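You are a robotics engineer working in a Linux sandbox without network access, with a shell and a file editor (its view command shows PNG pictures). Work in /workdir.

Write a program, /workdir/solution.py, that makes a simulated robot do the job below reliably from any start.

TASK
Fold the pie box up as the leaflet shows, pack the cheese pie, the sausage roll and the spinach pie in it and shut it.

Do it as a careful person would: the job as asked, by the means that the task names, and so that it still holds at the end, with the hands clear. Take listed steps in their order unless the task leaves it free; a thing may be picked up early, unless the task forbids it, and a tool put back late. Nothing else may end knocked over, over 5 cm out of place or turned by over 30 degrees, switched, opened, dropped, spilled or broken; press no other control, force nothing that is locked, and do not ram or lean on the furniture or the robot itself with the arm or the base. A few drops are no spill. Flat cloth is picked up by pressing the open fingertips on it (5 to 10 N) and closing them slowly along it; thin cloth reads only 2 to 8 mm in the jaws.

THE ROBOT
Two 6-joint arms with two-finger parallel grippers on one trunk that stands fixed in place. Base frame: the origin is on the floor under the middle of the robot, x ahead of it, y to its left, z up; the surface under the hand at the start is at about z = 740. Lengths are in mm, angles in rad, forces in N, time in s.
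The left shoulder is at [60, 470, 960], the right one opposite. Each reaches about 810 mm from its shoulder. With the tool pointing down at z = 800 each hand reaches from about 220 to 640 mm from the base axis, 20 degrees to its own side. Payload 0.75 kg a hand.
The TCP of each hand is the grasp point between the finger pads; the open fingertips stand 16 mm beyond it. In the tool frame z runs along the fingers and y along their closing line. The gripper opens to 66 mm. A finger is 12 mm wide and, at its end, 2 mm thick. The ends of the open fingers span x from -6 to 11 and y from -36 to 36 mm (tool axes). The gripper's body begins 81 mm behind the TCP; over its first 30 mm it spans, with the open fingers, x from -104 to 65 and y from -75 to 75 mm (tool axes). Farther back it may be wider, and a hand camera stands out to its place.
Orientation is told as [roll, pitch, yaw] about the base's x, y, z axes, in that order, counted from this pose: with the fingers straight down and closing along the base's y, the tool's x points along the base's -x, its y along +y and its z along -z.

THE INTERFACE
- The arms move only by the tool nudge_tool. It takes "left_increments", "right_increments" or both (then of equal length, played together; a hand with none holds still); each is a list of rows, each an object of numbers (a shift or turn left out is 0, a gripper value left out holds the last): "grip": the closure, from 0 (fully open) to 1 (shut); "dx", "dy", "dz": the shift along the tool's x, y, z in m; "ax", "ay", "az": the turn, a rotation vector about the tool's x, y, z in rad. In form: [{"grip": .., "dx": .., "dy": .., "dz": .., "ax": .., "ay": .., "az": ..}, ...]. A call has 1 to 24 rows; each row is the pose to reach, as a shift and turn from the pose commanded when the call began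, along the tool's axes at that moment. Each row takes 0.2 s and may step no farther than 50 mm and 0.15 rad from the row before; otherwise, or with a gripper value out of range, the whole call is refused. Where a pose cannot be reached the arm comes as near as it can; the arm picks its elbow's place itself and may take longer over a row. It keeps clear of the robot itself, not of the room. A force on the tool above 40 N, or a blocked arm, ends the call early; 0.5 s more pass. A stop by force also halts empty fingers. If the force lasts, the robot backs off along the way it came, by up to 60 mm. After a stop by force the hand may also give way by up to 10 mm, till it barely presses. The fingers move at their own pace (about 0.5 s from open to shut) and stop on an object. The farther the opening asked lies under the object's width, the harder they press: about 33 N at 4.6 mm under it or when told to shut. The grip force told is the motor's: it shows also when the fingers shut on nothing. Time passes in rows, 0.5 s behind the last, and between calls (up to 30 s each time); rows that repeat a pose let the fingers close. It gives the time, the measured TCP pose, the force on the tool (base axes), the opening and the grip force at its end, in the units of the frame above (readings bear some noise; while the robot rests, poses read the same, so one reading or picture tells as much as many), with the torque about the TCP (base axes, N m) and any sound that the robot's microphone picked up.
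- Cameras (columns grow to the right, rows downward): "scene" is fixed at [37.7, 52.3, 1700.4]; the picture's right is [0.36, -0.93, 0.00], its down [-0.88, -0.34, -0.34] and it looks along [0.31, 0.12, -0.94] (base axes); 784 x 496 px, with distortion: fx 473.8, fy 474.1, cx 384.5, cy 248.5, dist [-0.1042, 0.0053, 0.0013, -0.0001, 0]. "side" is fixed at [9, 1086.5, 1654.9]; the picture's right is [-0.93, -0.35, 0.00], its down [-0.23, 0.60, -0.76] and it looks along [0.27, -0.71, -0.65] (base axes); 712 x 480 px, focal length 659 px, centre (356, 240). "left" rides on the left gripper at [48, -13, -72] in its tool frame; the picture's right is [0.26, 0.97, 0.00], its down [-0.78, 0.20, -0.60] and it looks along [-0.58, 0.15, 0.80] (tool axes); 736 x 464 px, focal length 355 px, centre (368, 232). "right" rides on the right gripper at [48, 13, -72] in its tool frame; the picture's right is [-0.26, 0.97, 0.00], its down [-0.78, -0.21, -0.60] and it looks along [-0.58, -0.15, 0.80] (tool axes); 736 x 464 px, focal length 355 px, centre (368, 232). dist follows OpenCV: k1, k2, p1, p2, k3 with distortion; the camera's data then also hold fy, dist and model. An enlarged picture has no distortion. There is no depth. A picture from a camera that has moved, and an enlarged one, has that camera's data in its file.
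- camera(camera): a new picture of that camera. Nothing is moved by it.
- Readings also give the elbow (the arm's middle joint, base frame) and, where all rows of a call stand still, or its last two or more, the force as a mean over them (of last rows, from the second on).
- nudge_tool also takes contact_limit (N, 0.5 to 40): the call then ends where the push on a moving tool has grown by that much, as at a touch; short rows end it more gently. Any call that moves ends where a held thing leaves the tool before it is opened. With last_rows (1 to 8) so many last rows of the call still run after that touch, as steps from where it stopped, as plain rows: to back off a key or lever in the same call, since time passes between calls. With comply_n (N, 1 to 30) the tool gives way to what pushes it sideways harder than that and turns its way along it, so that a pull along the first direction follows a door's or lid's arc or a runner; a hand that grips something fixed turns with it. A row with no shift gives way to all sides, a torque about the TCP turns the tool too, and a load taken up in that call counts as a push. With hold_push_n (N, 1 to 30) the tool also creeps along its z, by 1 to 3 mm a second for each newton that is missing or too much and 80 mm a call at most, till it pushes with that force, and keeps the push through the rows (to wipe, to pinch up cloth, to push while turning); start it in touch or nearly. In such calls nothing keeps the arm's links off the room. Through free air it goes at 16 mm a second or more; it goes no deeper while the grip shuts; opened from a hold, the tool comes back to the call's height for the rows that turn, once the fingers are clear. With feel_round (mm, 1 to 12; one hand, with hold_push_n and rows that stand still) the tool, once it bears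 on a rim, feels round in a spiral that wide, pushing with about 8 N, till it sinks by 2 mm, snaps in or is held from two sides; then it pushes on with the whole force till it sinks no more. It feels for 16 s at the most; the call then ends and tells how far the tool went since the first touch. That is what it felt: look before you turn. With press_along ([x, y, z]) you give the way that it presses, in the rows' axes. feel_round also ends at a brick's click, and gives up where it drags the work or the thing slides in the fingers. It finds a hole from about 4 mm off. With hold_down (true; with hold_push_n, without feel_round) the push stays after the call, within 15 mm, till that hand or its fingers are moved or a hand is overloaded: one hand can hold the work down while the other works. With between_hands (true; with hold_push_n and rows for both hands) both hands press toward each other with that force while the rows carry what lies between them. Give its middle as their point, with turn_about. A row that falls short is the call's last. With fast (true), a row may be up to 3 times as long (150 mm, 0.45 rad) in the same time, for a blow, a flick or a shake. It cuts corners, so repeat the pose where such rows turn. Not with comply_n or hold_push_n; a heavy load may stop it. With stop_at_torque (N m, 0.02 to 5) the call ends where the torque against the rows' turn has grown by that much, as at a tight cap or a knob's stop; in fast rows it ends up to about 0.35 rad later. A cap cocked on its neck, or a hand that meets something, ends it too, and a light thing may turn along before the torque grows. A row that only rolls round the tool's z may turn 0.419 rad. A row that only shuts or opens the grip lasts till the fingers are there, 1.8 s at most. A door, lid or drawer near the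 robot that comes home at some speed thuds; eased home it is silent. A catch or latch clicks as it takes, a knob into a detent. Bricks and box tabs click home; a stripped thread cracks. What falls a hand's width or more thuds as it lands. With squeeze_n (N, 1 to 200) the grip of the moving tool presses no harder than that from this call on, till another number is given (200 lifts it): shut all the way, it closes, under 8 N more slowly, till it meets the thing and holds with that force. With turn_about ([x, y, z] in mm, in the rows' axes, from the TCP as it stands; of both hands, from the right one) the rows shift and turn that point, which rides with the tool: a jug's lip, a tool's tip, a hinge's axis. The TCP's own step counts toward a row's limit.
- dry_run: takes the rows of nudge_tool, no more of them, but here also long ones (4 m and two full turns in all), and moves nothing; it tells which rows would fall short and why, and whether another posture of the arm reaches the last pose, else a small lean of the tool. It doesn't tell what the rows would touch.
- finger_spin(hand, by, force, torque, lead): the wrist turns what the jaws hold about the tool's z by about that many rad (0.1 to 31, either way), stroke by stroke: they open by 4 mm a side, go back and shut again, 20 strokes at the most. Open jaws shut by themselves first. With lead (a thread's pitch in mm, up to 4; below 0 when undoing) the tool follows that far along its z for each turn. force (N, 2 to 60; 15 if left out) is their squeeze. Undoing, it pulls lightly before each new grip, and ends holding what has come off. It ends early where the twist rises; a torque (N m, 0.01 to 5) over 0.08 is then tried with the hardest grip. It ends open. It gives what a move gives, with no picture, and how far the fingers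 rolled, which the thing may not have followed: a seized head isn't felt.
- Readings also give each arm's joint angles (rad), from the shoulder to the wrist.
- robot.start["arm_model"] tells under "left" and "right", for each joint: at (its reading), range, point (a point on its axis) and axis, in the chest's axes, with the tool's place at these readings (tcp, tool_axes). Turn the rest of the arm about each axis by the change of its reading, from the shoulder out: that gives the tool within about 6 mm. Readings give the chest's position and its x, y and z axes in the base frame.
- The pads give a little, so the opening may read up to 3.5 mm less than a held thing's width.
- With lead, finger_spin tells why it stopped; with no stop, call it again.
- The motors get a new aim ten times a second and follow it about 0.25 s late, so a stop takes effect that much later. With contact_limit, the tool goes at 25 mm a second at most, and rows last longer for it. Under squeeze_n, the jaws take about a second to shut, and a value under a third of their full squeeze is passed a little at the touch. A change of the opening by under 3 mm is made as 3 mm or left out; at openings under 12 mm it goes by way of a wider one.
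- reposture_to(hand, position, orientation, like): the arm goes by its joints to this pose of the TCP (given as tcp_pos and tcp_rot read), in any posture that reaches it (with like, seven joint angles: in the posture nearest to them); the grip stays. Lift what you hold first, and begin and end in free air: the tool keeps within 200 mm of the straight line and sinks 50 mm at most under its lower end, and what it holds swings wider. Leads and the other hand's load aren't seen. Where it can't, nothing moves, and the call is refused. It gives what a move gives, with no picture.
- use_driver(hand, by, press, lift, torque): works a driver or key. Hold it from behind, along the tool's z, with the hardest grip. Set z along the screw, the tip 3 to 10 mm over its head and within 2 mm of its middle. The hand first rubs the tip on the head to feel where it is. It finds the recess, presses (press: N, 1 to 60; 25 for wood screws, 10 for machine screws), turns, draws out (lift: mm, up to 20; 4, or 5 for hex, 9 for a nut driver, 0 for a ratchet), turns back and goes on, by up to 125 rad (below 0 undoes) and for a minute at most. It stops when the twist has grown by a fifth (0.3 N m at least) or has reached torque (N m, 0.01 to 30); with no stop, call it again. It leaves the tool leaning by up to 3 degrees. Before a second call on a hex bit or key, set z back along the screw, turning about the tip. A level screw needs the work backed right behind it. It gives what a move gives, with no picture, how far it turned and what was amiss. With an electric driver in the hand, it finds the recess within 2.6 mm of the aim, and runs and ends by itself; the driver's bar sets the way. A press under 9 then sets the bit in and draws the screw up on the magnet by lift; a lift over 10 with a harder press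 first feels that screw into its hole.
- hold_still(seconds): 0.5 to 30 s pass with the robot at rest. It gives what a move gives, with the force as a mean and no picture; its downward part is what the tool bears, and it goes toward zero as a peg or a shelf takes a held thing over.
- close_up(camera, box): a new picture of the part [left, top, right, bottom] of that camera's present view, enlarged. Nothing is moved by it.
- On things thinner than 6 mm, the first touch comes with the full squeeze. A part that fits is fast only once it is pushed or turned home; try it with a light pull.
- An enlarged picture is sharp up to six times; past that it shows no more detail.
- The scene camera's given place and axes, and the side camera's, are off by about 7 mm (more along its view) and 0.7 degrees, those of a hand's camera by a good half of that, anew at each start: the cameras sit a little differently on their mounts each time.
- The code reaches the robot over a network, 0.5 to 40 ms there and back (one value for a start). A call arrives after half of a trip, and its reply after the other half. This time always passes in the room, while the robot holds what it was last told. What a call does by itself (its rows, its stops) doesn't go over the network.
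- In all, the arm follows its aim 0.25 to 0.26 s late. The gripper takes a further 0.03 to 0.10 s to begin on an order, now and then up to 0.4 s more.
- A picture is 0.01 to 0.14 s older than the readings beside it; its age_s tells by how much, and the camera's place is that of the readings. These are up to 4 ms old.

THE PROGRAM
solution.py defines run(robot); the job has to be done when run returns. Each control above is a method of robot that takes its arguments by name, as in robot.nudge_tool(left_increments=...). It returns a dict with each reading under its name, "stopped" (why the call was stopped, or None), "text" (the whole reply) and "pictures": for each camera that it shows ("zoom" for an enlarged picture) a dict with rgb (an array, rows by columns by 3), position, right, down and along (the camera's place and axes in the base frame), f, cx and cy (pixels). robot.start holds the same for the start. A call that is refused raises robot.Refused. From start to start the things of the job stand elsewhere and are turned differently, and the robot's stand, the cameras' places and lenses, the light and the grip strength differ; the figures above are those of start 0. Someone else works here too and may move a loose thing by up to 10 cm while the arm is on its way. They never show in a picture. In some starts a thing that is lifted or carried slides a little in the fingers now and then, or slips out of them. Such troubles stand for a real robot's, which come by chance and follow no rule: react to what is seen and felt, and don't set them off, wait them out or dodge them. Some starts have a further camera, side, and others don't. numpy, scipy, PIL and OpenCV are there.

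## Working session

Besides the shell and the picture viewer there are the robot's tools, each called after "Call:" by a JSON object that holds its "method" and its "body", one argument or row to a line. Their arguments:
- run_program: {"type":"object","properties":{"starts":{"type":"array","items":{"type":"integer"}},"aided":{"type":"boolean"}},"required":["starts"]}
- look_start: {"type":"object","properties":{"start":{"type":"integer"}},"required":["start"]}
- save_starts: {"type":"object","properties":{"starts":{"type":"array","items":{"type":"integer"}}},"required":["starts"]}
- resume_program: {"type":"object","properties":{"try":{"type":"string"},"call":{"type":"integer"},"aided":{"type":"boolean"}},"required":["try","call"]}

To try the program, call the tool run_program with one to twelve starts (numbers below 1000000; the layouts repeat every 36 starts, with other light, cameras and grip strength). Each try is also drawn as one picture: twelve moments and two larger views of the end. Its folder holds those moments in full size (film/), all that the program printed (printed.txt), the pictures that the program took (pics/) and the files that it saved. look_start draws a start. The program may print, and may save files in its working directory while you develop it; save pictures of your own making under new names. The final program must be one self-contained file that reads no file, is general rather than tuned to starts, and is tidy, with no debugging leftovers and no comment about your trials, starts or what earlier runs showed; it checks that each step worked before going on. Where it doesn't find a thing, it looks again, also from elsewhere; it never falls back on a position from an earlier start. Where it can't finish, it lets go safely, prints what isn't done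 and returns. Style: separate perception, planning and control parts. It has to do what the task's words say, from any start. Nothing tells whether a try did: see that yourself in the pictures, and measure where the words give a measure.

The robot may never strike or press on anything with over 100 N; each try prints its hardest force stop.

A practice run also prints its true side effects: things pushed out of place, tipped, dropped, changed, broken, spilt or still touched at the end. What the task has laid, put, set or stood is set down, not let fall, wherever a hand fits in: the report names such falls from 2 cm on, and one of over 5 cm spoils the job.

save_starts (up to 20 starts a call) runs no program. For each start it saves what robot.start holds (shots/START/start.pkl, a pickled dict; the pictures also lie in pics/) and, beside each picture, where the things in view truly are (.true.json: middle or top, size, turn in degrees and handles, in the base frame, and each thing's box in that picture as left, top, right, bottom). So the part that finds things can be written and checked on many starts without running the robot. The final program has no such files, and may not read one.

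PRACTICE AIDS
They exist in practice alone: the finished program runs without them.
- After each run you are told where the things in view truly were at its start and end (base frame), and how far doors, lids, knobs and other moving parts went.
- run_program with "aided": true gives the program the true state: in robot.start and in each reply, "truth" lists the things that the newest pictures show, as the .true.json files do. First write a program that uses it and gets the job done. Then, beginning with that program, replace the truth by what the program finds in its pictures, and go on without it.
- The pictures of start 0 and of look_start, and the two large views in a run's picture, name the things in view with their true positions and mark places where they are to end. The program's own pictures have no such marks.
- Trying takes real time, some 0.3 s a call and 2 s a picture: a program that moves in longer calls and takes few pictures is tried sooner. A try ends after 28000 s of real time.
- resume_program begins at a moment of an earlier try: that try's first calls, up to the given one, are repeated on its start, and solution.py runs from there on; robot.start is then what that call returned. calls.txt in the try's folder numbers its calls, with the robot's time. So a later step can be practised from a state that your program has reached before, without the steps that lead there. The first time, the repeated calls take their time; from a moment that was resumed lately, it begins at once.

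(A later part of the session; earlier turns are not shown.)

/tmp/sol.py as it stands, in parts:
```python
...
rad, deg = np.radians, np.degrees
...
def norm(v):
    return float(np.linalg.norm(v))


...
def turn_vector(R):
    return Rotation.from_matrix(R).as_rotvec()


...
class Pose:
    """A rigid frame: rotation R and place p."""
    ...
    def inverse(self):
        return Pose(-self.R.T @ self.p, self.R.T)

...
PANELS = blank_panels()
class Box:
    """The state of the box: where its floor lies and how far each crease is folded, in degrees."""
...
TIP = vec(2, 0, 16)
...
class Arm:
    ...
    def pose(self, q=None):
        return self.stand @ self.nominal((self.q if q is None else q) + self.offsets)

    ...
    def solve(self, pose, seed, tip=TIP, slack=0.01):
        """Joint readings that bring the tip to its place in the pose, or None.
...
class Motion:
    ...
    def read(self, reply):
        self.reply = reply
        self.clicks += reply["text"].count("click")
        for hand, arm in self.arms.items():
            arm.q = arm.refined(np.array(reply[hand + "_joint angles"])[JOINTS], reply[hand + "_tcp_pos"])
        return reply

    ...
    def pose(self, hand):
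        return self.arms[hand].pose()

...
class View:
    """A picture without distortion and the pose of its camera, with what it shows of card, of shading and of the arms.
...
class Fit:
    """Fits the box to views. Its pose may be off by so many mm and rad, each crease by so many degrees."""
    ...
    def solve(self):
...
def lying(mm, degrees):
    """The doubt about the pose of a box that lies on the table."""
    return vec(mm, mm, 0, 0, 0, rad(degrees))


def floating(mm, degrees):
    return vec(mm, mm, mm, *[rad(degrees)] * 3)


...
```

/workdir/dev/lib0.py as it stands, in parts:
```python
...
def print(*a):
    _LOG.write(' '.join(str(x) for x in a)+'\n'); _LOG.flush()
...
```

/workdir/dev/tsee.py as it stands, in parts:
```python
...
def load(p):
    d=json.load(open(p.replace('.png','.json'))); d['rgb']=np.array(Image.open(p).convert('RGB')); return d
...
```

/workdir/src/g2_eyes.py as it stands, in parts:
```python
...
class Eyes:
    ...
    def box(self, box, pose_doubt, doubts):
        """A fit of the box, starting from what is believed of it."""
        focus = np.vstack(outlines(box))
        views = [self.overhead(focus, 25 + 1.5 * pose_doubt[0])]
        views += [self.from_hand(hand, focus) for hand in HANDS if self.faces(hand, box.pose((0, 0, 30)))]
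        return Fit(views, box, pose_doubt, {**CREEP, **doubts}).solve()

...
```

```bash
cd /workdir && cut -c1-190 runs/062_start0/log.txt | sed -n 1,125p | grep -v "  look"
```

```text
== find the things  #0 t0 cpu1 box(322,276,-76)  
    #1 t3 l[-165 50 281] w66 F[2 3 2] r[705 -167 279] w66 F[0 3 2] box(322,276,-76)  
  cal left [ 0.4 -0.   0.2 -2.8  1.1 -3. ] [-4.3 -0.2 -0.3] [-0.2 -0.9  1. ]
  cal right [ 0.2  0.1  0.  -1.3  1.2 -0.5] [ 2.6 -0.1  7. ] [ 0.1  1.3 -0.4]
  blank err [-1.9 -4.1  0. ] [ 0.  0. -0.] leaflet [622.1 258.1 740. ] tray [380. -54. 740.] ['cheese pie', 'sausage roll', 'spinach pie']
== raise the back wall  #31 t64 cpu5 box(322,276,-76)  
    #39 t79 l[-194 -10 6] w0 F[0 -1 2] r[194 -3 1] w0 F[4 -4 6] box(323,279,-76)  
    #40 t82 l[-185 35 2] w0 F[-2 -5 7] r[198 -21 1] w0 F[-2 4 3] box(306,265,-85)  
    #41 t82 l[-186 37 52] w0 F[-1 1 -3] r[200 -31 38] w0 F[-4 2 -4] box(305,265,-86)  
    #53 t91 l[-192 -4 4] w0 F[1 -1 1] r[196 1 0] w0 F[5 -4 7] box(306,267,-86)  
    #54 t93 l[-189 31 2] w0 F[-2 -5 6] r[198 -5 0] w0 F[-2 4 3] box(300,263,-89)  
    #55 t94 l[-189 35 50] w0 F[-1 2 -2] r[199 -15 38] w0 F[-3 2 -3] box(299,262,-89)  
    #67 t103 l[-191 -4 5] w0 F[-0 -1 2] r[195 0 -0] w0 F[5 -4 6] box(300,264,-89)  
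    #68 t104 l[-189 31 3] w0 F[1 -4 1] r[196 0 0] w0 F[-3 3 1] box(297,261,-90)  
    #69 t105 l[-190 31 54] w0 F[-0 2 -3] r[198 -8 43] w0 F[-4 1 -3] box(296,261,-90)  
    #90 t134 l[-83 79 36] w66 F[-3 -2 1] box(296,261,-90) LBE=15 
    #101 t146 l[-84 78 35] w66 F[-2 -3 1] box(296,261,-90) LBE=62 
    #102 t148 l[-96 77 56] w66 F[1 4 -2] box(296,261,-90) LBE=29 
    #115 t170 l[-114 87 23] w1 F[0 4 0] box(295,258,-90) LBE=42 
    #116 t171 l[-114 87 23] w1 F[1 2 0] box(295,258,-90) LBE=41 
    #117 t173 l[-119 70 31] w1 F[-1 3 -2] box(294,257,-90) BW=43 LBE=25 
    #118 t176 l[-124 55 31] w1 F[0 1 2] box(295,256,-91) BW=88 
    #121 t179 l[-121 53 31] w1 F[3 -5 3] box(410,273,-114) BW=89 LBE=6 
!! raise the back wall: the box has been moved confirm<carry<raise_wall
    #124 t181 l[-121 70 30] w28 F[2 -3 1] box(400,273,-110) BW=40 LBE=22 
    #125 t182 l[-182 72 63] w28 F[3 -5 2] box(399,273,-109) BW=40 LBE=20 
== raise the back wall  #130 t192 cpu16 box(399,273,-109) BW=40 LBE=20 
    #139 t208 l[-192 -3 2] w0 F[3 -3 4] r[195 2 0] w0 F[8 -1 6] box(401,275,-110) BW=40 LBE=19 
    #140 t210 l[-187 -24 2] w0 F[-2 7 6] r[199 -4 -1] w0 F[-4 3 5] box(335,263,-98) BW=40 LBE=19 
    #141 t211 l[-188 -26 48] w0 F[-1 2 -3] r[203 -12 33] w0 F[-3 1 -3] box(330,261,-98) BW=40 LBE=19 
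    #145 t216 r[704 95 271] w0 F[-1 3 2] box(330,261,-98) BW=36 LBE=19 
    #155 t234 l[-137 100 21] w44 F[-1 4 -3] box(315,233,-98) BW=36 LBE=22 
    #156 t235 l[-140 97 23] w0 F[-1 5 -3] box(315,233,-98) BW=36 LBE=19 
!! raise the back wall: the ear has slipped from the jaws raise_wall
== raise the back wall  #169 t254 cpu21 box(315,233,-98) BW=36 LBE=19 
    #178 t270 l[-192 -4 2] w0 F[0 -2 4] r[194 -2 -0] w0 F[6 -2 7] box(315,235,-98) BW=36 LBE=19 
    #179 t271 l[-195 -10 2] w0 F[1 4 1] r[191 1 1] w0 F[5 -2 4] box(315,253,-97) BW=36 LBE=19 
    #180 t272 l[-198 -11 52] w0 F[0 3 -2] r[188 -1 53] w0 F[-5 3 -3] box(314,253,-97) BW=36 LBE=19 
    #193 t294 l[-134 99 21] w44 F[-2 5 -2] box(300,228,-97) BW=36 LBE=24 
    #194 t295 l[-137 98 24] w0 F[-0 5 -3] box(300,228,-97) BW=36 LBE=19 
    #197 t301 l[-143 76 31] w0 F[-0 2 1] box(297,227,-95) BW=36 LBE=21 
!! raise the back wall: the ear has slipped from the jaws raise_wall
    #200 t303 l[-142 88 31] w28 F[1 0 1] box(290,226,-93) BW=36 LBE=23 
    #201 t304 l[-204 99 62] w28 F[-0 0 -2] box(289,226,-92) BW=36 LBE=19 
== raise the back wall  #207 t314 cpu26 box(289,226,-92) BW=36 LBE=19 
    #216 t330 l[-192 -5 4] w0 F[0 -3 2] r[192 -2 0] w0 F[5 -3 7] box(290,228,-92) BW=36 LBE=19 
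    #217 t331 l[-197 15 2] w0 F[1 -3 6] r[191 -1 -0] w0 F[7 -3 6] box(303,254,-93) BW=36 LBE=19 
    #218 t332 l[-198 16 52] w0 F[0 2 -2] r[191 -2 48] w0 F[-3 1 -1] box(302,254,-93) BW=36 LBE=19 
    #231 t354 l[-136 100 22] w44 F[-1 5 -3] box(288,226,-93) BW=36 LBE=24 
    #232 t356 l[-139 100 24] w0 F[0 5 -3] box(288,226,-93) BW=36 LBE=19 
!! raise the back wall: the ear has slipped from the jaws raise_wall
END t374 cpu32 box(288,226,-93) BW=36 LBE=19 
```

View /workdir/runs/062_start0/film.png

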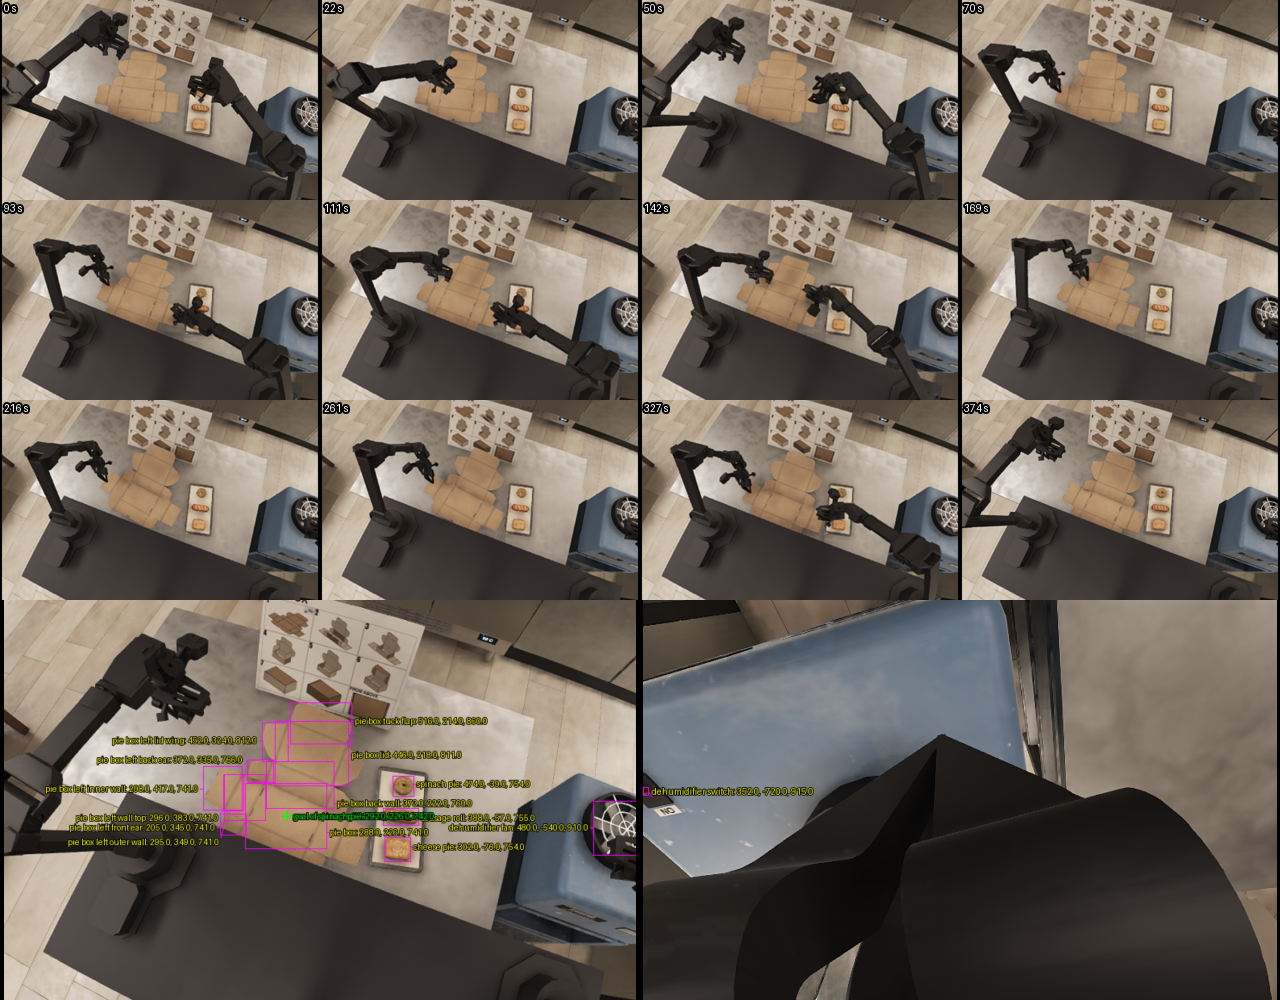

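```bash
cd /workdir && cut -c1-150 runs/062_start5/log.txt | grep -v "  look" | sed -n '6,$p'; cat src/c_arm.py | sed -n 1,121p; grep -n "hold_push\|crept\|pushes" runs/062_start0/calls.txt | head -3 | cut -c1-300
```

```text
== raise the back wall  #31 t64 cpu6 box(319,163,-57)  
    #40 t78 l[-202 -7 6] w0 F[-2 -1 2] r[190 -5 1] w0 F[1 -8 6] box(320,165,-57)  
    #41 t82 l[-186 72 3] w0 F[-2 -4 2] r[188 -27 1] w0 F[-2 5 5] box(282,183,-79)  
    #42 t83 l[-187 72 54] w0 F[0 1 -3] r[187 -37 41] w0 F[-2 3 -3] box(280,182,-80)  
    #55 t94 l[-195 -4 7] w0 F[-0 -1 1] r[196 0 1] w0 F[4 -4 6] box(281,183,-80)  
    #56 t95 l[-182 64 2] w0 F[-1 -3 2] r[196 -7 2] w0 F[-3 5 2] box(274,189,-83)  
    #57 t96 l[-183 62 51] w0 F[0 -1 -2] r[196 -17 41] w0 F[-3 2 -3] box(273,189,-84)  
    #70 t106 l[-195 -5 5] w0 F[1 -1 2] r[196 2 1] w0 F[5 -4 6] box(273,190,-84)  
    #71 t108 l[-187 49 4] w0 F[-2 -6 6] r[197 -2 2] w0 F[-1 4 4] box(276,190,-86)  
    #72 t108 l[-187 49 54] w0 F[-1 -1 -2] r[198 -10 42] w0 F[-3 3 -2] box(275,190,-87)  
    #85 t118 l[-194 -3 6] w0 F[1 -1 2] r[197 -2 1] w0 F[5 -3 7] box(276,192,-87)  
    #86 t119 l[-188 50 4] w0 F[-1 -4 5] r[197 -3 2] w0 F[-1 3 3] box(275,189,-87)  
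    #100 t130 l[-193 -4 5] w0 F[-0 -1 3] r[196 -0 1] w0 F[5 -5 6] box(276,190,-87)  
    #101 t131 l[-189 37 4] w0 F[-2 -5 6] r[197 1 1] w0 F[-2 3 1] box(279,189,-89)  
!! raise the back wall: the blank does not slide to its place slide<raise_wall
== raise the back wall  #113 t146 cpu14 box(279,189,-89)  
    #130 t172 l[-88 80 39] w66 F[-9 -3 7] box(278,189,-89) LBE=57 
    #131 t173 l[-99 79 60] w66 F[3 4 -2] box(278,189,-89) LBE=25 
    #134 t176 r[143 85 51] w0 F[-5 5 -2] box(278,189,-88) LBE=25 
    #144 t196 l[-113 87 26] w1 F[1 4 -2] box(278,185,-88) LBE=42 
    #146 t199 l[-119 69 36] w1 F[-1 3 4] box(277,186,-89) BW=42 LBE=24 
    #147 t202 l[-121 56 37] w1 F[-1 -2 13] box(276,186,-89) BW=88 
    #150 t206 l[-121 54 37] w1 F[1 -8 8] box(428,191,-105) BW=89 
    #153 t209 l[-118 37 34] w1 F[-2 4 1] box(432,192,-106) BW=135 LBE=-20 
    #154 t210 l[-117 35 34] w2 F[-1 4 2] box(428,192,-107) BW=146 LBE=-28 RBE=-8 
    #155 t221 box(423,195,-109) z8 tilt4 BW=148 LFE=4 LBE=-33 LO=5 RBE=-22 
    #156 t224 l[-119 43 32] w1 F[3 -3 5] box(421,202,-115) z18 tilt6 BW=107 LT=5 RBE=-8 
    #157 t225 l[-121 45 34] w28 F[1 -1 1] box(419,205,-115) BW=90 RBE=-8 
    #158 t226 l[-162 38 55] w28 F[2 -1 -3] box(418,207,-113) BW=87 RBE=-8 
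== raise the front wall  #162 t235 cpu19 box(418,207,-113) BW=87 RBE=-8 
END t235 cpu19 box(418,207,-113) BW=87 RBE=-8 

JOINTS = [0, 1, 3, 4, 5, 6]
WRIST = 200.0
TIP = vec(2, 0, 16)
COMPLIANCE = 0.001 / vec(76, 265, 227, 57, 100, 12)
SAG = vec(0, -2.2, -3.2, -0.6, -1, 0), vec(0, 32, 37.5, 90, 42, 103)
FRICTION = vec(3.3, 1.8, 6.8, 2.4, 2.9, 5), vec(0, 15.5, 0, 0, 0, 0)


class Arm:
    """Kinematics of one arm. Joint angles are readings, poses are where the tool truly is."""

    def __init__(self, name, start):
        model = start["arm_model"][name]
        chest = Pose(start["chest position"], nearest_rotation(np.array(start["chest axes"]).T))
        self.name = name
        self.zero = np.array(model["at"])[JOINTS]
        self.limits = np.array(model["range"])[JOINTS]
        self.points = chest(np.array(model["point"])[JOINTS])
        self.axes = np.array([chest.R @ unit(a) for a in np.array(model["axis"])[JOINTS]])
        self.tool = chest @ Pose(model["tcp"], nearest_rotation(np.array(model["tool_axes"]).T))
        self.shoulder = self.points[1]
        self.side = np.sign(self.shoulder[1])
        self.offsets = np.zeros(6)
        self.stand = Pose()
        self.mount = Pose()
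        self.q = self.zero.copy()
        self.home = self.posture(Pose((330, self.side * 450, 1030), FINGERS_DOWN))

    def gate(self, over):
        """The posture, high up, from which the wrist is turned over or back."""
        return np.r_[self.home[:3], -1.2 * self.side, -0.3 if over else 0.3, 0.6 * self.side]

    def chain(self, q):
        """The nominal tool pose with the joints' axes and points."""
        R, t = np.eye(3), np.zeros(3)
        axes, points = np.empty((6, 3)), np.empty((6, 3))
        for i in range(6):
            axes[i], points[i] = R @ self.axes[i], R @ self.points[i] + t
            R = R @ turn(self.axes[i] * (q[i] - self.zero[i]))
            t = points[i] - R @ self.points[i]
        return Pose(t, R) @ self.tool, axes, points

    def nominal(self, q):
        return self.chain(q)[0]

    def pose(self, q=None):
        return self.stand @ self.nominal((self.q if q is None else q) + self.offsets)

    def refined(self, q, place):
        """The coarse joint readings made to agree with the finer reading of the tool's place."""
        pose, axes, points = self.chain(q)
        J = np.cross(axes, pose.p - points).T
        return q + J.T @ np.linalg.solve(J @ J.T + 3000 * np.eye(3), place - pose.p)

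    def loaded(self, q, force, tip=TIP):
        """The posture to aim at so that the tip, held back at q, pushes with that force."""
        pose, axes, points = self.chain(q)
        return q + COMPLIANCE * (np.cross(axes, pose(tip) - points) @ force)

    def lag(self, q, way):
        """How far the joints come to rest from their command, by weight and by friction against the way they went."""
        pose, axes, points = self.chain(q)
        lever = np.zeros(6)
        for place, weight, joints in ((points[2], 0.3, 2), (points[4], 0.3, 3), (pose((-15, 0, -110)), 1.0, 6)):
            lever[:joints] -= weight * np.cross(axes, place - points)[:joints, 2] / 1000
        return (SAG[0] + SAG[1] * lever - way * (FRICTION[0] + FRICTION[1] * np.abs(lever))) / 1000

    def comfort(self, q):
        """The joints' limits, less stretched postures and those near which the wrist would turn over."""
        low, high = self.limits.T + vec(0.06, -0.06)[:, None]
        low[2] = 0.55
        if q[4] > 0:
            low[3], high[3], low[4] = -2.3, 2.3, 0.25
        else:
            high[4] = -0.25
        return low, high

    def ease(self, q):
        """About how far the hand can still go, in mm, before a joint meets one of those limits."""
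        low, high = self.comfort(q)
        return float(np.min(np.minimum(q - low, high - q) * (500, 500, 250, 150, 200, 150)))

    def solve(self, pose, seed, tip=TIP, slack=0.01):
        """Joint readings that bring the tip to its place in the pose, or None.

        Joint limits and stretched or singular postures are kept off; for that the tool may turn by slack.
        """
        goal = self.stand.inverse() @ pose
        low, high = self.comfort(seed) + self.offsets
        place, q = goal(tip), np.clip(seed + self.offsets, low, high)
        for _ in range(40):
            now, axes, points = self.chain(q)
            error = np.r_[place - now(tip), 20 * turn_vector(goal.R @ now.R.T)]
            J = np.vstack([np.cross(axes, now(tip) - points).T, 20 * axes.T])
            free = np.ones(6, bool)
            for _ in range(3):
                step = np.linalg.solve((J * free).T @ (J * free) + 0.3 * np.eye(6), (J * free).T @ error)
                free &= ~((q <= low) & (step < 0) | (q >= high) & (step > 0))
            if np.abs(step).max() < 2e-4:
                break
            q = np.clip(q + step * min(1.0, 0.4 / np.abs(step).max()), low, high)
        return q - self.offsets if norm(error[:3]) < 1.5 and norm(error[3:]) < 20 * slack else None

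    def posture(self, pose, tip=TIP, slack=0.01, over=False):
        """The same without a posture to start from; with over, the wrist is turned over."""
        wrist = pose.p - WRIST * pose.R[:, 2] - self.shoulder
        if norm(wrist) > 600 + 200 * slack:
            return None
        q = vec(np.arctan2(wrist[1], wrist[0]) * self.axes[0, 2], 0.3, 1.5, 0, 1.2, 0)
        if over:
            q[3:5] = -2.2 * self.side, -1.2
        now = self.nominal(q)
        tilted = turn(np.cross(now.R[:, 2], pose.R[:, 2])) @ now.R
        roll = turn_vector(tilted.T @ pose.R)[2] * np.sign(self.axes[5] @ self.tool.R[:, 2])
        for guess in [roll] + [roll - np.sign(roll) * 2 * np.pi] * int(abs(roll) > 2):
            q[5] = guess
            found = self.solve(pose, q, tip, slack)
            if found is not None:
                return found
        return None
```

```bash
cd /workdir && cat dev/fake2.py | head -60; python3 - <<'E'
import json,glob
for s in range(20):
    f=glob.glob(f'shots/{s}/pics/*scene.true.json')
    if not f: continue
    t=json.load(open(f[0]))
    t=t if isinstance(t,list) else t.get('things',t)
    o=[]
    for x in t:
        if x['name'] in('pie box','pastry tray'): o.append('%s %s %.0f'%(x['name'][:6],[round(v) for v in x['centre'][:2]],x['yaw']))
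    print(s,*o)
E
```

```text
# kinematic stand-in, beliefs taken as true: python3 dev/fake2.py 0 1 2 ...
import sys,os,pickle,json,glob,time,subprocess
subprocess.run(['/workdir/mk','final','out=/tmp/sol.py']); exec(open('/tmp/sol.py').read())
np.set_printoptions(precision=1,suppress=True)
class Fake:
    class Refused(Exception): pass
    def __init__(s,st):
        s.st=st; s.A={h:Arm(h,st) for h in HANDS}; s.q={h:s.A[h].home.copy() for h in HANDS}; s.w={h:66 for h in HANDS}; s.t=0; s.F={h:np.zeros(3) for h in HANDS}; s.obj=0
        [setattr(a,'comfort',lambda q,a=a:a.limits.T) for a in s.A.values()]; s.cmd={h:s.A[h].nominal(s.q[h]-s.A[h].lag(s.q[h],0)) for h in HANDS}; s.start={**st,**s.rep()}; s.start['pictures']=st['pictures']
    def rep(s,text=''):
        r={'time_s':s.t,'stopped':None,'text':text+' click'}
        for h in HANDS: r.update({h+'_joint angles':np.insert(s.q[h],2,0).tolist(),h+'_tcp_pos':s.A[h].nominal(s.q[h]).p,h+'_width':s.w[h],h+'_contact_force':s.F[h],h+'_finger_force':0})
        return r
    def to(s,h,P):
        q=s.A[h].solve(P,s.q[h],slack=.02)
        if q is None: return h+' hand out of reach'
        q=q+s.A[h].lag(q,0); s.cmd[h]=P
        A=s.A[h]; tip=min((vec(2,y*s.w[h]/2,16) for y in(-1,1)),key=lambda t:A.nominal(q)(t)[2]); p=A.nominal(q)(tip); s.F[h]=np.zeros(3)
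        if p[2]<TABLE+1:
            an=A.nominal(s.q[h])(tip); an[2]=TABLE+1; C=np.stack([A.nominal(A.loaded(q,e,tip))(tip)-p for e in np.eye(3)],1)
            for _ in range(60):
                F=np.linalg.solve(C,an-p)
                if norm(F[:2])<=1.3*F[2]: break
                an[:2]-=0.7*unit(F[:2])
            q=A.loaded(q,F,tip); s.F[h]=F
        s.q[h]=q; return ''
    def nudge_tool(s,hold_push_n=None,**k):
        t=''
        for h in HANDS:
            c=s.cmd[h]
            for r in k.get(h+'_increments',[]):
                t+=s.to(h,c@Pose([1000*r[x] for x in('dx','dy','dz')],turn([r[x] for x in('ax','ay','az')]))); s.w[h]=66*(1-r['grip']) if 'grip' in r else s.w[h]
            if hold_push_n and h+'_increments' in k:
                P=s.A[h].nominal(s.q[h]); z=min(P((2,y*s.w[h]/2,16))[2] for y in(-1,1))
                if z<TABLE+22: s.to(h,s.cmd[h]+vec(0,0,TABLE+2-z))
        s.t+=0.5+0.2*len(k.get('left_increments') or k['right_increments']); return s.rep(t)
    def reposture_to(s,hand,position,orientation,like=None): s.t+=.7; s.q[hand]=np.array(like)[JOINTS]; return s.rep(s.to(hand,Pose(position,Rotation.from_euler('xyz',orientation).as_matrix()@FINGERS_DOWN)))
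    def hold_still(s,seconds): s.t+=seconds; return s.rep()
import traceback
class J(Job):
    TRIES=2
    def survey(s):
        w=s.world; w.box,w.tray,w.leaflet,pies=s.lay; w.pastries=dict(pies); reach=np.vstack(outlines(s.box)); w.near_edge=reach[:,0].min()
        w.leaflet=w.leaflet@Pose((max(0,w.leaflet.inverse()(reach)[:,0].max()+4),0,0)); s.surveyed=True; s.o=[]
        for h in HANDS:
            n=len(list(s.planner.viewpoints(h)))
            if n<5: s.o.append('views %s %d'%(h,n))
    def perceive(s,box,*a): return box.but({'back':79}) if box.angles['back']==84 else box
    def find_pastries(s): pass
    def spot(s,h,n): return s.world.pastries[n]
    def feel(s,*a): pass
    def attempt(s,name,step):
        t=time.time()
        def g():
            try: step()
            except Exception as e: s.o.append('\n   !! %s: %s %s\n  '%(name,e,'<'.join(f.name for f in traceback.extract_tb(e.__traceback__)[:0:-1]))); raise
        b=s.box; super().attempt(name,g)
        if b is None or not close_to(b.pose,s.box.pose,3,1): f=s.holds.get('left') or s.holds.get('right'); p=f.flat if f else s.box.pose; s.o.append('%s(%d,%d,%d)'%(''.join(w[0] for w in name.split() if w!='the'),*p.p[:2],round(deg(Box(p).yaw))))
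        if time.time()-t>6: s.o.append('[%.0fs]'%(time.time()-t))
def layout(n):
0 pie bo [322, 276] -76 pastry [388, -57] -78
1 pie bo [371, 172] -96 pastry [455, -255] 54
2 pie bo [310, 160] -111 pastry [382, -193] -175
3 pie bo [343, 175] -70 pastry [381, -159] -163
4 pie bo [361, 217] -76 pastry [408, -161] -85
5 pie bo [319, 163] -57 pastry [363, -197] -124
6 pie bo [361, 111] -65 pastry [455, -234] 106
7 pie bo [301, 275] -129
8 pie bo [362, 20] -126
9 pie bo [384, 315] -69
10 pie bo [351, 91] -82 pastry [388, -267] -109
11 pie bo [345, 310] -81 pastry [450, -110] -70
12 pie bo [372, 92] -66 pastry [422, -263] -169
13 pie bo [361, 277] -72 pastry [354, -155] 161
14 pie bo [307, 180] -98 pastry [459, -136] -114
15 pie bo [361, 146] -85 pastry [409, -246] 73
16 pie bo [308, 130] -88 pastry [363, -268] -101
17 pie bo [318, 54] -116 pastry [355, -257] -105
18 pie bo [402, 286] -104
19 pie bo [295, 202] -95 pastry [443, -72] -75
```

```bash
cd /workdir && cat src/f_see.py; sed -n '/^class Sighting/,$p' src/g_find.py
```

```text
CARD_WARMTH = 0.35


class View:
    """A picture without distortion and the pose of its camera, with what it shows of card, of shading and of the arms.

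    Card is told from the grey table and the black arms by its warm colour. The colour cast and the brightness are
    taken from the part of the picture around the focus points.
    """

    def __init__(self, picture, pose, focus, slack=0.0):
        self.pose, self.slack, self.f = pose, slack, picture["f"]
        self.centre = vec(picture["cx"], picture["cy"]) - 0.5
        rgb = cv2.GaussianBlur(picture["rgb"].astype(np.float32), (0, 0), 0.8) + 6
        self.size = np.array(rgb.shape[1::-1])
        self.light = np.log(rgb.mean(2))
        self.scale = norm(np.mean(focus, 0) - pose.p) / self.f
        warmth = np.log(rgb[..., 0] / rgb[..., 2])
        pixels = self.project(focus)
        x0, y0 = np.clip(pixels.min(0) - 25, 0, self.size - 120).astype(int)
        x1, y1 = np.clip(pixels.max(0) + 25, (x0 + 120, y0 + 120), self.size).astype(int)
        near, light = warmth[y0:y1:3, x0:x1:3], self.light[y0:y1:3, x0:x1:3]
        self.card = (warmth - np.median(near[near < np.percentile(near, 10) + 0.14])) / CARD_WARMTH
        dark = (self.light < np.percentile(light, 80) - 0.8) & (self.card < 0.55)
        hidden = cv2.morphologyEx(dark.astype(np.uint8), cv2.MORPH_OPEN, self.disc(3))
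        self.hidden = cv2.dilate(cv2.morphologyEx(hidden, cv2.MORPH_CLOSE, self.disc(8)), self.disc(3))
        self.shrink = max(1, round(1.6 / self.scale))
        self.vote = np.clip((self.card - 0.5) / 0.3, -1, 1) * (1 - self.hidden) * (self.card < 1.7)
        self.coarse_vote = self.shrunk(self.vote)

    def shrunk(self, layer):
        columns, rows = self.size // self.shrink
        part = layer[:rows * self.shrink, :columns * self.shrink].astype(np.float32)
        return cv2.resize(part, (columns, rows), interpolation=cv2.INTER_AREA)

    def disc(self, mm):
        side = 2 * max(1, round(mm / self.scale / 2)) + 1
        return cv2.getStructuringElement(cv2.MORPH_ELLIPSE, (side, side))

    def project(self, points):
        local = (np.asarray(points, float) - self.pose.p) @ self.pose.R
        return local[..., :2] / np.maximum(local[..., 2:], 8) * self.f + self.centre

    @staticmethod
    def sample(layer, pixels, outside=0):
        return cv2.remap(layer, pixels.astype(np.float32), None, cv2.INTER_LINEAR, borderValue=outside)

    def mask(self, shapes, shrink=1):
        """Where the convex hulls of these sets of points lie in the picture."""
        mask = np.zeros(self.size[::-1] // shrink, np.uint8)
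        for shape in shapes:
            pixels = np.clip((self.project(shape) + 0.5) / shrink - 0.5, -2000, 2000)
            cv2.fillConvexPoly(mask, cv2.convexHull(np.int32(pixels * 16)), 1, shift=4)
        return mask

    def cover(self, shapes, votes):
        """The sum of a shrunk layer over these shapes, in square mm."""
        mask = self.mask(shapes, self.shrink)
        return cv2.mean(votes, mask)[0] * cv2.countNonZero(mask) * (self.scale * self.shrink) ** 2

    def from_above(self, layer, low, high, z, grid):
        """A layer as it lies on the level z between two corners; rows run along x and columns along y."""
        x, y = np.meshgrid(*(np.arange(a, b, grid) for a, b in zip(low, high)), indexing="ij")
        smooth = cv2.GaussianBlur(layer.astype(np.float32), (0, 0), max(0.3, 0.4 * grid / self.scale))
        return cv2.remap(smooth, self.project(np.dstack([x, y, np.full(x.shape, z)])).astype(np.float32), None,
                         cv2.INTER_LINEAR, borderMode=cv2.BORDER_REPLICATE)


def blank_map():
    """For each square millimetre of the flat blank, the number of the panel that covers it."""
    chart = np.full((600, 600), -1, np.int16)
    for number, panel in enumerate(PANELS.values()):
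        cv2.fillPoly(chart, [np.int32((panel.corners[:, 1::-1] + 299.5) * 16)], number, shift=4)
    return chart


BLANK_MAP = blank_map()
RIM = np.vstack([panel.rim for panel in PANELS.values()])
RIM_NORMALS = np.vstack([panel.normals for panel in PANELS.values()])
RIM_OWNERS = np.concatenate([[number] * len(panel.rim) for number, panel in enumerate(PANELS.values())])


class Edges:
    """The points of the box's edges that a view should show, each with the way out of its panel across the sight."""

    def __init__(self, box, view, every=1):
        frames = list(box.frames().values())
        self.R, self.p = np.array([f.R for f in frames]), np.array([f.p for f in frames])
        self.eye, owners = view.pose.p, RIM_OWNERS[::every]
        R = self.R[owners]
        points = np.einsum("nij,nj->ni", R, RIM[::every]) + self.p[owners]
        outward, up = np.einsum("nij,nj->ni", R, RIM_NORMALS[::every]), R[:, :, 2]
        rays = points - self.eye
        ranges = np.linalg.norm(rays, axis=1)
        across = np.cross(np.cross(up, outward), rays / ranges[:, None])
        length = np.linalg.norm(across, axis=1)
        across *= (np.sign((across * outward).sum(1)) / np.maximum(length, 1e-6))[:, None]
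        points += up * np.sign((across * up).sum(1))[:, None]
        pixels = view.project(points)
        keep = (length > 0.3) & (rays @ view.pose.R[:, 2] > 30) & ((pixels > 4) & (pixels < view.size - 5)).all(1)
        points, across, owners, up, ranges = (a[keep] for a in (points, across, owners, up, ranges))
        beyond = (self.hits(points + 2.5 * across) - 1) * ranges
        before = (self.hits(points - 0.7 * across) - 1) * ranges
        beyond[owners, np.arange(len(owners))] = before[owners, np.arange(len(owners))] = np.inf
        flush = (np.abs(beyond) < 8) & (np.abs(self.R[:, :, 2] @ up.T) > 0.93)
        keep = (before.min(0) > -3) & (beyond.min(0) > -6) & ~flush.any(0)
        self.outer = np.isinf(beyond.min(0))[keep]
        self.points, self.across, self.owners = points[keep], across[keep], owners[keep]

    def hits(self, targets):
        """For each panel and target, the share of the way from the eye to the target at which the panel is met."""
        eye = np.einsum("kji,kj->ki", self.R, self.eye - self.p)[:, None]
        rays = (targets - self.eye) @ self.R
        shares = (1 - eye[..., 2]) / np.where(rays[..., 2] == 0, 1e-9, rays[..., 2])
        cells = np.clip(eye[..., :2] + shares[..., None] * rays[..., :2] + 300, 0, 599).astype(int)
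        met = BLANK_MAP[cells[..., 0], cells[..., 1]] == np.arange(len(PANELS))[:, None]
        return np.where(met & (shares > 0), shares, np.inf)

    def responses(self, view, reach):
        """Offsets across the edges, how much each looks like the edge (0 to 1), and which points are not hidden."""
        step = max(0.4, 0.65 * view.scale)
        count = int(np.ceil(reach / step)) + 6
        offsets = np.arange(-count, count + 1) * step
        if not len(self.points):
            return offsets[6:-6], np.zeros((0, len(offsets) - 12)), np.zeros(0, bool)
        start = view.project(self.points)
        pixels = start[:, None] + (view.project(self.points + self.across) - start)[:, None] * offsets[:, None]
        card, light = np.clip(view.sample(view.card, pixels), 0, 1.15), view.sample(view.light, pixels)
        hidden = view.sample(view.hidden, pixels, 1)[:, 6:-6] > 0
        outline = card[:, 4:-8] - card[:, 8:-4]
        shading = np.abs(light[:, 5:-7] - light[:, 7:-5] - (light[:, :-12] - light[:, 12:]) / 6)
        strength = np.where(self.outer[:, None], np.maximum(outline, 0), shading / (shading + 0.08))
        return offsets[6:-6], strength * ~hidden, ~hidden[:, hidden.shape[1] // 2]


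def outlines(box):
    return [frame(PANELS[name].corners) for name, frame in box.frames().items()]


def hanging_on(name):
    """The numbers of a panel and of all that hang on it."""
    names = {name}
    for other, panel in PANELS.items():
        if panel.parent in names:
            names.add(other)
    return [number for number, other in enumerate(PANELS) if other in names]


def climb(score, x, strides):
    """Changes one unknown at a time by its stride, for as long as the score grows."""
    best = score(x)
    for _ in range(8):
        before = best
        for i, stride in strides.items():
            for change in (stride, -stride):
                trial = x + change * np.eye(len(x))[i]
                value = score(trial)
                if value > best:
                    best, x = value, trial
                    break
        if best == before:
            break
    return x


class Fit:
    """Fits the box to views. Its pose may be off by so many mm and rad, each crease by so many degrees."""

    def __init__(self, views, box, pose_doubt, doubts):
        self.views, self.prior = views, box
        self.names = [name for name in PANELS if doubts.get(name)]
        shifts = [view.slack for view in views for _ in range(3)]
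        self.doubt = np.maximum(np.r_[pose_doubt, [doubts[name] for name in self.names], shifts], 1e-6)
        self.x = np.zeros(len(self.doubt))
        self.creases = {name: 6 + i for i, name in enumerate(self.names)}
        self.covariance, self.matched, self.missed = np.diag(self.doubt ** 2), 0, 0

    def box_at(self, x, view=None):
        """The box for these unknowns; for a view, moved by as much as that view's camera is off."""
        pose = Pose(self.prior.pose.p + x[:3], turn(x[3:6]) @ self.prior.pose.R)
        if view is not None:
            pose += x[self.shift_of(view)]
        return Box(pose, {**self.prior.angles, **{n: self.prior.angles[n] + x[i] for n, i in self.creases.items()}})

    def shift_of(self, view):
        first = 6 + len(self.names) + 3 * self.views.index(view)
        return slice(first, first + 3)

    @property
    def box(self):
        return self.box_at(self.x)

    @property
    def agreement(self):
        """The share of the outline in view that is found where it should be."""
        return self.matched / (self.matched + self.missed + 3)

    def spread(self, name):
        """How far the crease's angle is still in doubt."""
        return float(np.sqrt(self.covariance[self.creases[name], self.creases[name]]))

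    def cover(self, x):
        shapes = outlines(self.box_at(x))
        return sum(view.cover(shapes, view.coarse_vote) for view in self.views) - 25 * np.sum((x / self.doubt) ** 2)

    def shading(self, x):
        score = 0.0
        for view in self.views:
            edges = Edges(self.box_at(x, view), view, 2)
            _, strength, clear = edges.responses(view, 1.5)
            score += np.sum((strength.max(1, initial=0) - 0.35)[clear])
        return score

    def climb(self, indices, steps):
        lever = np.r_[1, 1, 1, 150, 150, 150, [rad(150) if name in ("back", "lid") else rad(70) for name in self.names]]
        for step in steps:
            self.x = climb(self.cover, self.x, {i: step / lever[i] for i in indices if step / lever[i] < 2 * self.doubt[i]})

    def scan(self, name, edges=True):
        """Tries a crease at all angles that it may have."""
        i, angle = self.creases[name], self.prior.angles[name]
        step = 1.5 if name in ("back", "lid", "front") and edges else 3.0
        best = -np.inf, self.x
        for change in np.arange(max(-2.5 * self.doubt[i], -6 - angle), min(2.5 * self.doubt[i], 140 - angle), step):
            x = self.x.copy()
            x[i] = change
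            best = max(best, (self.cover(x) / 40 + (self.shading(x) if edges else 0), x), key=lambda pair: pair[0])
        self.x = best[1]

    def slopes(self, box, edges, view):
        """How far each edge point moves across the sight with each unknown."""
        J = np.zeros((len(edges.points), len(self.x)))
        J[:, :3] = J[:, self.shift_of(view)] = edges.across
        J[:, 3:6] = np.cross(edges.points - box.pose.p, edges.across)
        for name, i in self.creases.items():
            number, panel = list(PANELS).index(name), PANELS[name]
            frame = Pose(edges.p[number], edges.R[number])
            moved = np.cross(frame.R @ panel.axis, edges.points - frame(panel.pivot))
            J[:, i] = (moved * edges.across).sum(1) * rad(1) * np.isin(edges.owners, hanging_on(name))
        return J

    def refine(self, reaches, without=()):
        """Draws the box's edges to the nearest edges in the views, searching ever less far."""
        skipped = [number for name in without for number in hanging_on(name)]
        for reach in reaches:
            rows, self.matched, self.missed = [], 0, 0
            for view in self.views:
                box = self.box_at(self.x, view)
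                edges = Edges(box, view)
                offsets, strength, clear = edges.responses(view, reach)
                clear &= ~np.isin(edges.owners, skipped)
                strength = strength * np.exp(-0.5 * (offsets / reach) ** 2)
                peak = strength.max(1, initial=0)
                hill = np.maximum(strength - 0.6 * peak[:, None], 0)
                hill *= np.abs(offsets - offsets[strength.argmax(1)][:, None]) < 3.5 * (offsets[1] - offsets[0])
                found = hill @ offsets / (hill.sum(1) + 1e-9)
                good = clear & (peak > 0.3)
                weight = np.where(edges.outer, 1.0, 0.25) / max(1.0, view.scale / 0.7) ** 2
                rows.append(np.c_[self.slopes(box, edges, view), found, weight][good])
                self.matched += int(np.sum(good & edges.outer))
                self.missed += int(np.sum(clear & ~good & edges.outer))
            rows = np.vstack(rows)
            J, found, step = rows[:, :-2] * self.doubt, rows[:, -2], np.zeros(len(self.x))
            for _ in range(4):
                weight = rows[:, -1] / (1 + ((found - J @ step) / (0.3 * reach)) ** 2)
                scaled = np.linalg.inv((J.T * weight) @ J + np.eye(len(step)))
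                step = scaled @ (J.T @ (weight * found) - self.x / self.doubt)
            self.x, self.covariance = self.x + step * self.doubt, scaled * np.outer(self.doubt, self.doubt)

    def solve(self):
        moving = [i for i in range(6 + len(self.names)) if self.doubt[i] > 1e-5]
        unsure = [name for name, i in self.creases.items() if self.doubt[i] >= 8]
        self.climb([i for i in moving if i < 6], (32, 16, 8))
        for name in unsure:
            self.scan(name, edges=False)
        self.climb(moving, (8, 4, 2))
        small = [name for name in unsure if name not in ("back", "front")]
        if small:
            self.refine((5, 3), without=small)
        for name in small:
            self.scan(name)
        self.refine((5, 4, 3, 2.5, 2, 2))
        return self


def lying(mm, degrees):
    """The doubt about the pose of a box that lies on the table."""
    return vec(mm, mm, 0, 0, 0, rad(degrees))


def floating(mm, degrees):
    return vec(mm, mm, mm, *[rad(degrees)] * 3)


def find_box(views, angles, doubts):
    """Searches the whole table for a box with its creases at about these angles."""
    view, low, high = views[0], (200, -350), (620, 560)
    mass = cv2.GaussianBlur(np.maximum(view.from_above(view.vote, low, high, TABLE + 10, 10), 0), (0, 0), 7)
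    middle = np.add(low, 10 * np.array(np.unravel_index(mass.argmax(), mass.shape)))
    own_middle = np.mean([shape.mean(0) for shape in outlines(Box(Pose(), angles))], 0)
    fits = []
    for yaw in rad(np.arange(0, 360, 20)):
        pose = on_table(*(middle - (turn((0, 0, yaw)) @ own_middle)[:2]), yaw)
        fits.append(Fit(views, Box(pose, angles), lying(100, 40), doubts))
        fits[-1].climb((0, 1), (30, 15))
    best = sorted(fits, key=lambda fit: -fit.cover(fit.x))[:4]
    return max((fit.solve() for fit in best), key=lambda fit: fit.matched - fit.missed)
class Sighting:
    """Where one view puts the blank, and how sure that is, allowing for the play of what carries the camera."""

    def __init__(self, fit, play):
        self.camera, self.pose = fit.views[0].pose, fit.box.pose
        carried = np.eye(6)
        carried[:3, 3:] = -cross_matrix(self.pose.p - self.camera.p)
        carried *= play * vec(1, 1, 1, 0.005, 0.005, 0.005)
        self.whiten = np.linalg.inv(np.linalg.cholesky(fit.covariance[:6, :6] + carried @ carried.T))

    def error(self, camera, blank):
        """How ill it agrees with the camera and the blank being at these poses."""
        expected = self.camera @ camera.inverse() @ blank
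        return self.whiten @ np.r_[expected.p - self.pose.p, turn_vector(expected.R @ self.pose.R.T)]


def calibrate(arms, overview, sightings):
    """Finds the joints' offsets and where the arms and the cameras truly sit, from views of the blank.

    sightings lists for each hand its posture, its camera's place on the tool and the Sighting. The arms are put right;
    the poses of the scene camera and of the blank are returned.
    """
    arm_doubt = np.r_[rad([0.4, 0.4, 0.4, 2, 2, 2]), 3, 3, 3, [0.007] * 3, 2, 2, 2, [0.007] * 3]
    doubt = np.r_[30, 30, 0.1, 7, 7, 10, [0.012] * 3, arm_doubt, arm_doubt]
    start = on_table(*overview.pose.p[:2], Box(overview.pose).yaw)

    def apply(x):
        x = x * doubt
        for arm, own in zip(arms.values(), x[9:].reshape(2, -1)):
            shoulder = Pose(arm.shoulder)
            arm.offsets, arm.mount = own[:6], small_pose(own[6:12])
            arm.stand = shoulder @ small_pose(own[12:]) @ shoulder.inverse()
        return overview.camera @ small_pose(x[3:9]), start @ small_pose(vec(x[0], x[1], 0, 0, 0, x[2]))

    def errors(x):
        camera, blank = apply(x)
        return np.concatenate([x, overview.error(camera, blank)] + [
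            sighting.error(arm.pose(q) @ lens @ arm.mount, blank)
            for hand, arm in arms.items() for q, lens, sighting in sightings[hand]])

    return apply(least_squares(errors, np.zeros(len(doubt)), loss="soft_l1", f_scale=2.5, ftol=1e-4).x)
```

```bash
cd /workdir && cat dev/tsee.py | head -60; ls runs/062_start0/pics | sed -n '1,12p;60,64p'; sed -n '28,36p' runs/062_start0/calls.txt | cut -c1-160
```

```text
import pickle,sys,time,json,glob
exec(''.join(open('/workdir/src/'+f).read() for f in('a_geo.py','b_box.py','c_arm.py','d_space.py','f_see.py','g_find.py')))
from PIL import Image
np.set_printoptions(precision=1,suppress=True,linewidth=200)
def load(p):
    d=json.load(open(p.replace('.png','.json'))); d['rgb']=np.array(Image.open(p).convert('RGB')); return d
def flat(d):
    if 'dist' not in d: return d
    K=np.array([[d['f'],0,d['cx']-.5],[0,d['fy'],d['cy']-.5],[0,0,1]]); K2=K.copy(); K2[1,1]=d['f']; return {**d,'rgb':cv2.undistort(d['rgb'],K,np.array(d['dist'],float),None,K2)}
def campose(d): return Pose(d['position'],nearest_rotation(np.array([d['right'],d['down'],d['along']]).T))
def draw(d,view,box,z=1):
    im=cv2.resize(d['rgb'],None,fx=z,fy=z,interpolation=cv2.INTER_CUBIC); im=(255*(im/255.)**0.7).astype(np.uint8); h=cv2.resize(view.hidden,im.shape[1::-1])>0; im[h]=im[h]*0.7+np.array([0,0,50])
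    e=Edges(box,view)
    for p,o in zip((view.project(e.points)+.5)*z-.5,e.outer): cv2.circle(im,(int(p[0]*16),int(p[1]*16)),18,(0,255,0) if o else (0,255,255),-1,cv2.LINE_AA,4)
    return im
def sheet(T,cols,w,out='/workdir/pics/m.png'):
    h=int(w*0.64); W=np.zeros((h*((len(T)+cols-1)//cols),w*cols,3),np.uint8)
    for i,a in enumerate(T):
        s=min(w/a.shape[1],h/a.shape[0]); a=cv2.resize(a,(int(a.shape[1]*s),int(a.shape[0]*s)),interpolation=cv2.INTER_AREA); y,x=i//cols*h,i%cols*w; W[y:y+a.shape[0],x:x+a.shape[1]]=a
    Image.fromarray(W).save(out)
000_left.json
000_left.png
000_right.json
000_right.png
000_scene.json
000_scene.png
000_side.json
000_side.png
002_zoom.json
002_zoom.png
006_zoom.json
006_zoom.png
112_zoom.png
113_zoom.json
113_zoom.png
114_zoom.json
114_zoom.png
28 59.2 s close_up
29 63.5 s nudge_tool
30 63.5 s close_up
31 64.5 s close_up
32 69.9 s nudge_tool
33 74.2 s nudge_tool
34 74.2 s close_up
35 75.1 s nudge_tool
36 75.8 s nudge_tool
```

```bash
cd /workdir && cat > dev/looks.py <<'E'
# offline access to recorded looks
exec(open('/workdir/dev/tsee.py').read()); exec(open('/workdir/src/g2_eyes.py').read())
import os
SH={n:{'front':'FW','back':'BW','lid':'LID','tuck':'TK'}.get(n) or ''.join(w[0] for w in n.split()).upper() for n in PANELS}
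def fv(v,p=0): return '[%s]'%' '.join('%.*f'%(p,x) for x in v)
def unraw(r): return Box(Pose(r[0],r[1]),r[2])
def rundirs(spec):
    "62 or 62:5"
    r,_,s=str(spec).partition(':'); return sorted(glob.glob('/workdir/runs/%03d_start%s'%(int(r),s or '*')))
def looks(spec):
    for d in rundirs(spec):
        for L in pickle.load(open(d+'/rec.pkl','rb'))['looks']: L['dir']=d; L['n']=L['pics'][-1]['n']; yield L
def views(L):
    P=[load(L['dir']+'/pics/%03d_zoom.png'%m['n']) for m in L['pics']]
    return P,[View(p,Pose(m['p'],m['R']),m['focus'],m['slack']) for p,m in zip(P,L['pics'])]
E
cat > dev/handerr.py <<'E'
exec(open('/workdir/dev/looks.py').read())
for L in looks(sys.argv[1]):
    if len(L['pics'])<2: continue
    P,V=views(L); tb=unraw(L['truth']); g=unraw(L['got'])
    sc=Fit(V[:1],tb,lying(6,2),{}).solve().box
    for v in V[1:]:
        v.slack=0; f=Fit([v],sc,floating(8,3),{}).solve()
        if f.agreement<0.7 or f.matched<25: continue
        h=min(L['arms'],key=lambda h:norm(L['arms'][h][0]-v.pose.p)); p=Pose(*L['arms'][h][:2]); C=sc.pose@f.box.pose.inverse()
        sd=np.sqrt(np.diag(f.covariance))[:3]
        print(L['dir'][-2:],L['n'],h[0],'tip',fv(p(TIP)),'z',fv(p.R[:,2],1),'err',fv(C(p(TIP))-p(TIP),1),'rot',fv(deg(turn_vector(C.R)),1),f.matched,'sd',fv(sd,1))
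E
OMP_NUM_THREADS=1 python3 dev/handerr.py 62
```

```text
Traceback (most recent call last):
  File "/workdir/dev/handerr.py", line 4, in <module>
    P,V=views(L); tb=unraw(L['truth']); g=unraw(L['got'])
        ~~~~~^^^
  File "<string>", line 14, in views
  File "<string>", line 6, in load
FileNotFoundError: [Errno 2] No such file or directory: '/workdir/runs/062_start0/pics/042_zoom.json'
```

```bash
cd /workdir && ls runs/062_start0/pics | grep png | tr '\n' ' '; echo; grep close_up runs/062_start0/calls.txt | cut -d' ' -f1 | tr '\n' ' '; ls runs/062_start0
```

```text
000_left.png 000_right.png 000_scene.png 000_side.png 002_zoom.png 006_zoom.png 010_zoom.png 016_zoom.png 020_zoom.png 022_zoom.png 027_zoom.png 030_zoom.png 034_zoom.png 036_zoom.png 039_zoom.png 040_zoom.png 044_zoom.png 054_zoom.png 055_zoom.png 060_zoom.png 070_zoom.png 071_zoom.png 076_zoom.png 086_zoom.png 087_zoom.png 095_zoom.png 096_zoom.png 101_zoom.png 102_zoom.png 112_zoom.png 113_zoom.png 114_zoom.png 115_zoom.png 124_zoom.png 125_zoom.png 134_zoom.png 135_zoom.png 143_zoom.png 144_zoom.png 147_zoom.png 148_zoom.png 156_zoom.png 160_zoom.png 161_zoom.png 169_zoom.png 170_zoom.png 181_zoom.png 182_zoom.png 189_zoom.png 190_zoom.png 199_zoom.png 203_zoom.png 204_zoom.png 212_zoom.png 213_zoom.png 222_zoom.png 223_zoom.png 231_zoom.png 232_zoom.png 241_zoom.png 244_zoom.png 245_zoom.png 254_zoom.png 255_zoom.png 264_zoom.png 265_zoom.png 272_zoom.png 273_zoom.png 282_zoom.png 
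2 5 8 12 15 17 21 23 26 28 30 31 34 42 43 48 56 57 62 70 71 77 78 83 84 92 93 94 95 103 104 111 112 119 120 122 123 130 133 134 142 143 152 153 160 161 169 172 173 181 182 190 191 198 199 207 210 211 219 220 228 229 236 237 245 calls.txt
film
film.png
log.txt
pics
printed.txt
rec.pkl
solution.py
```

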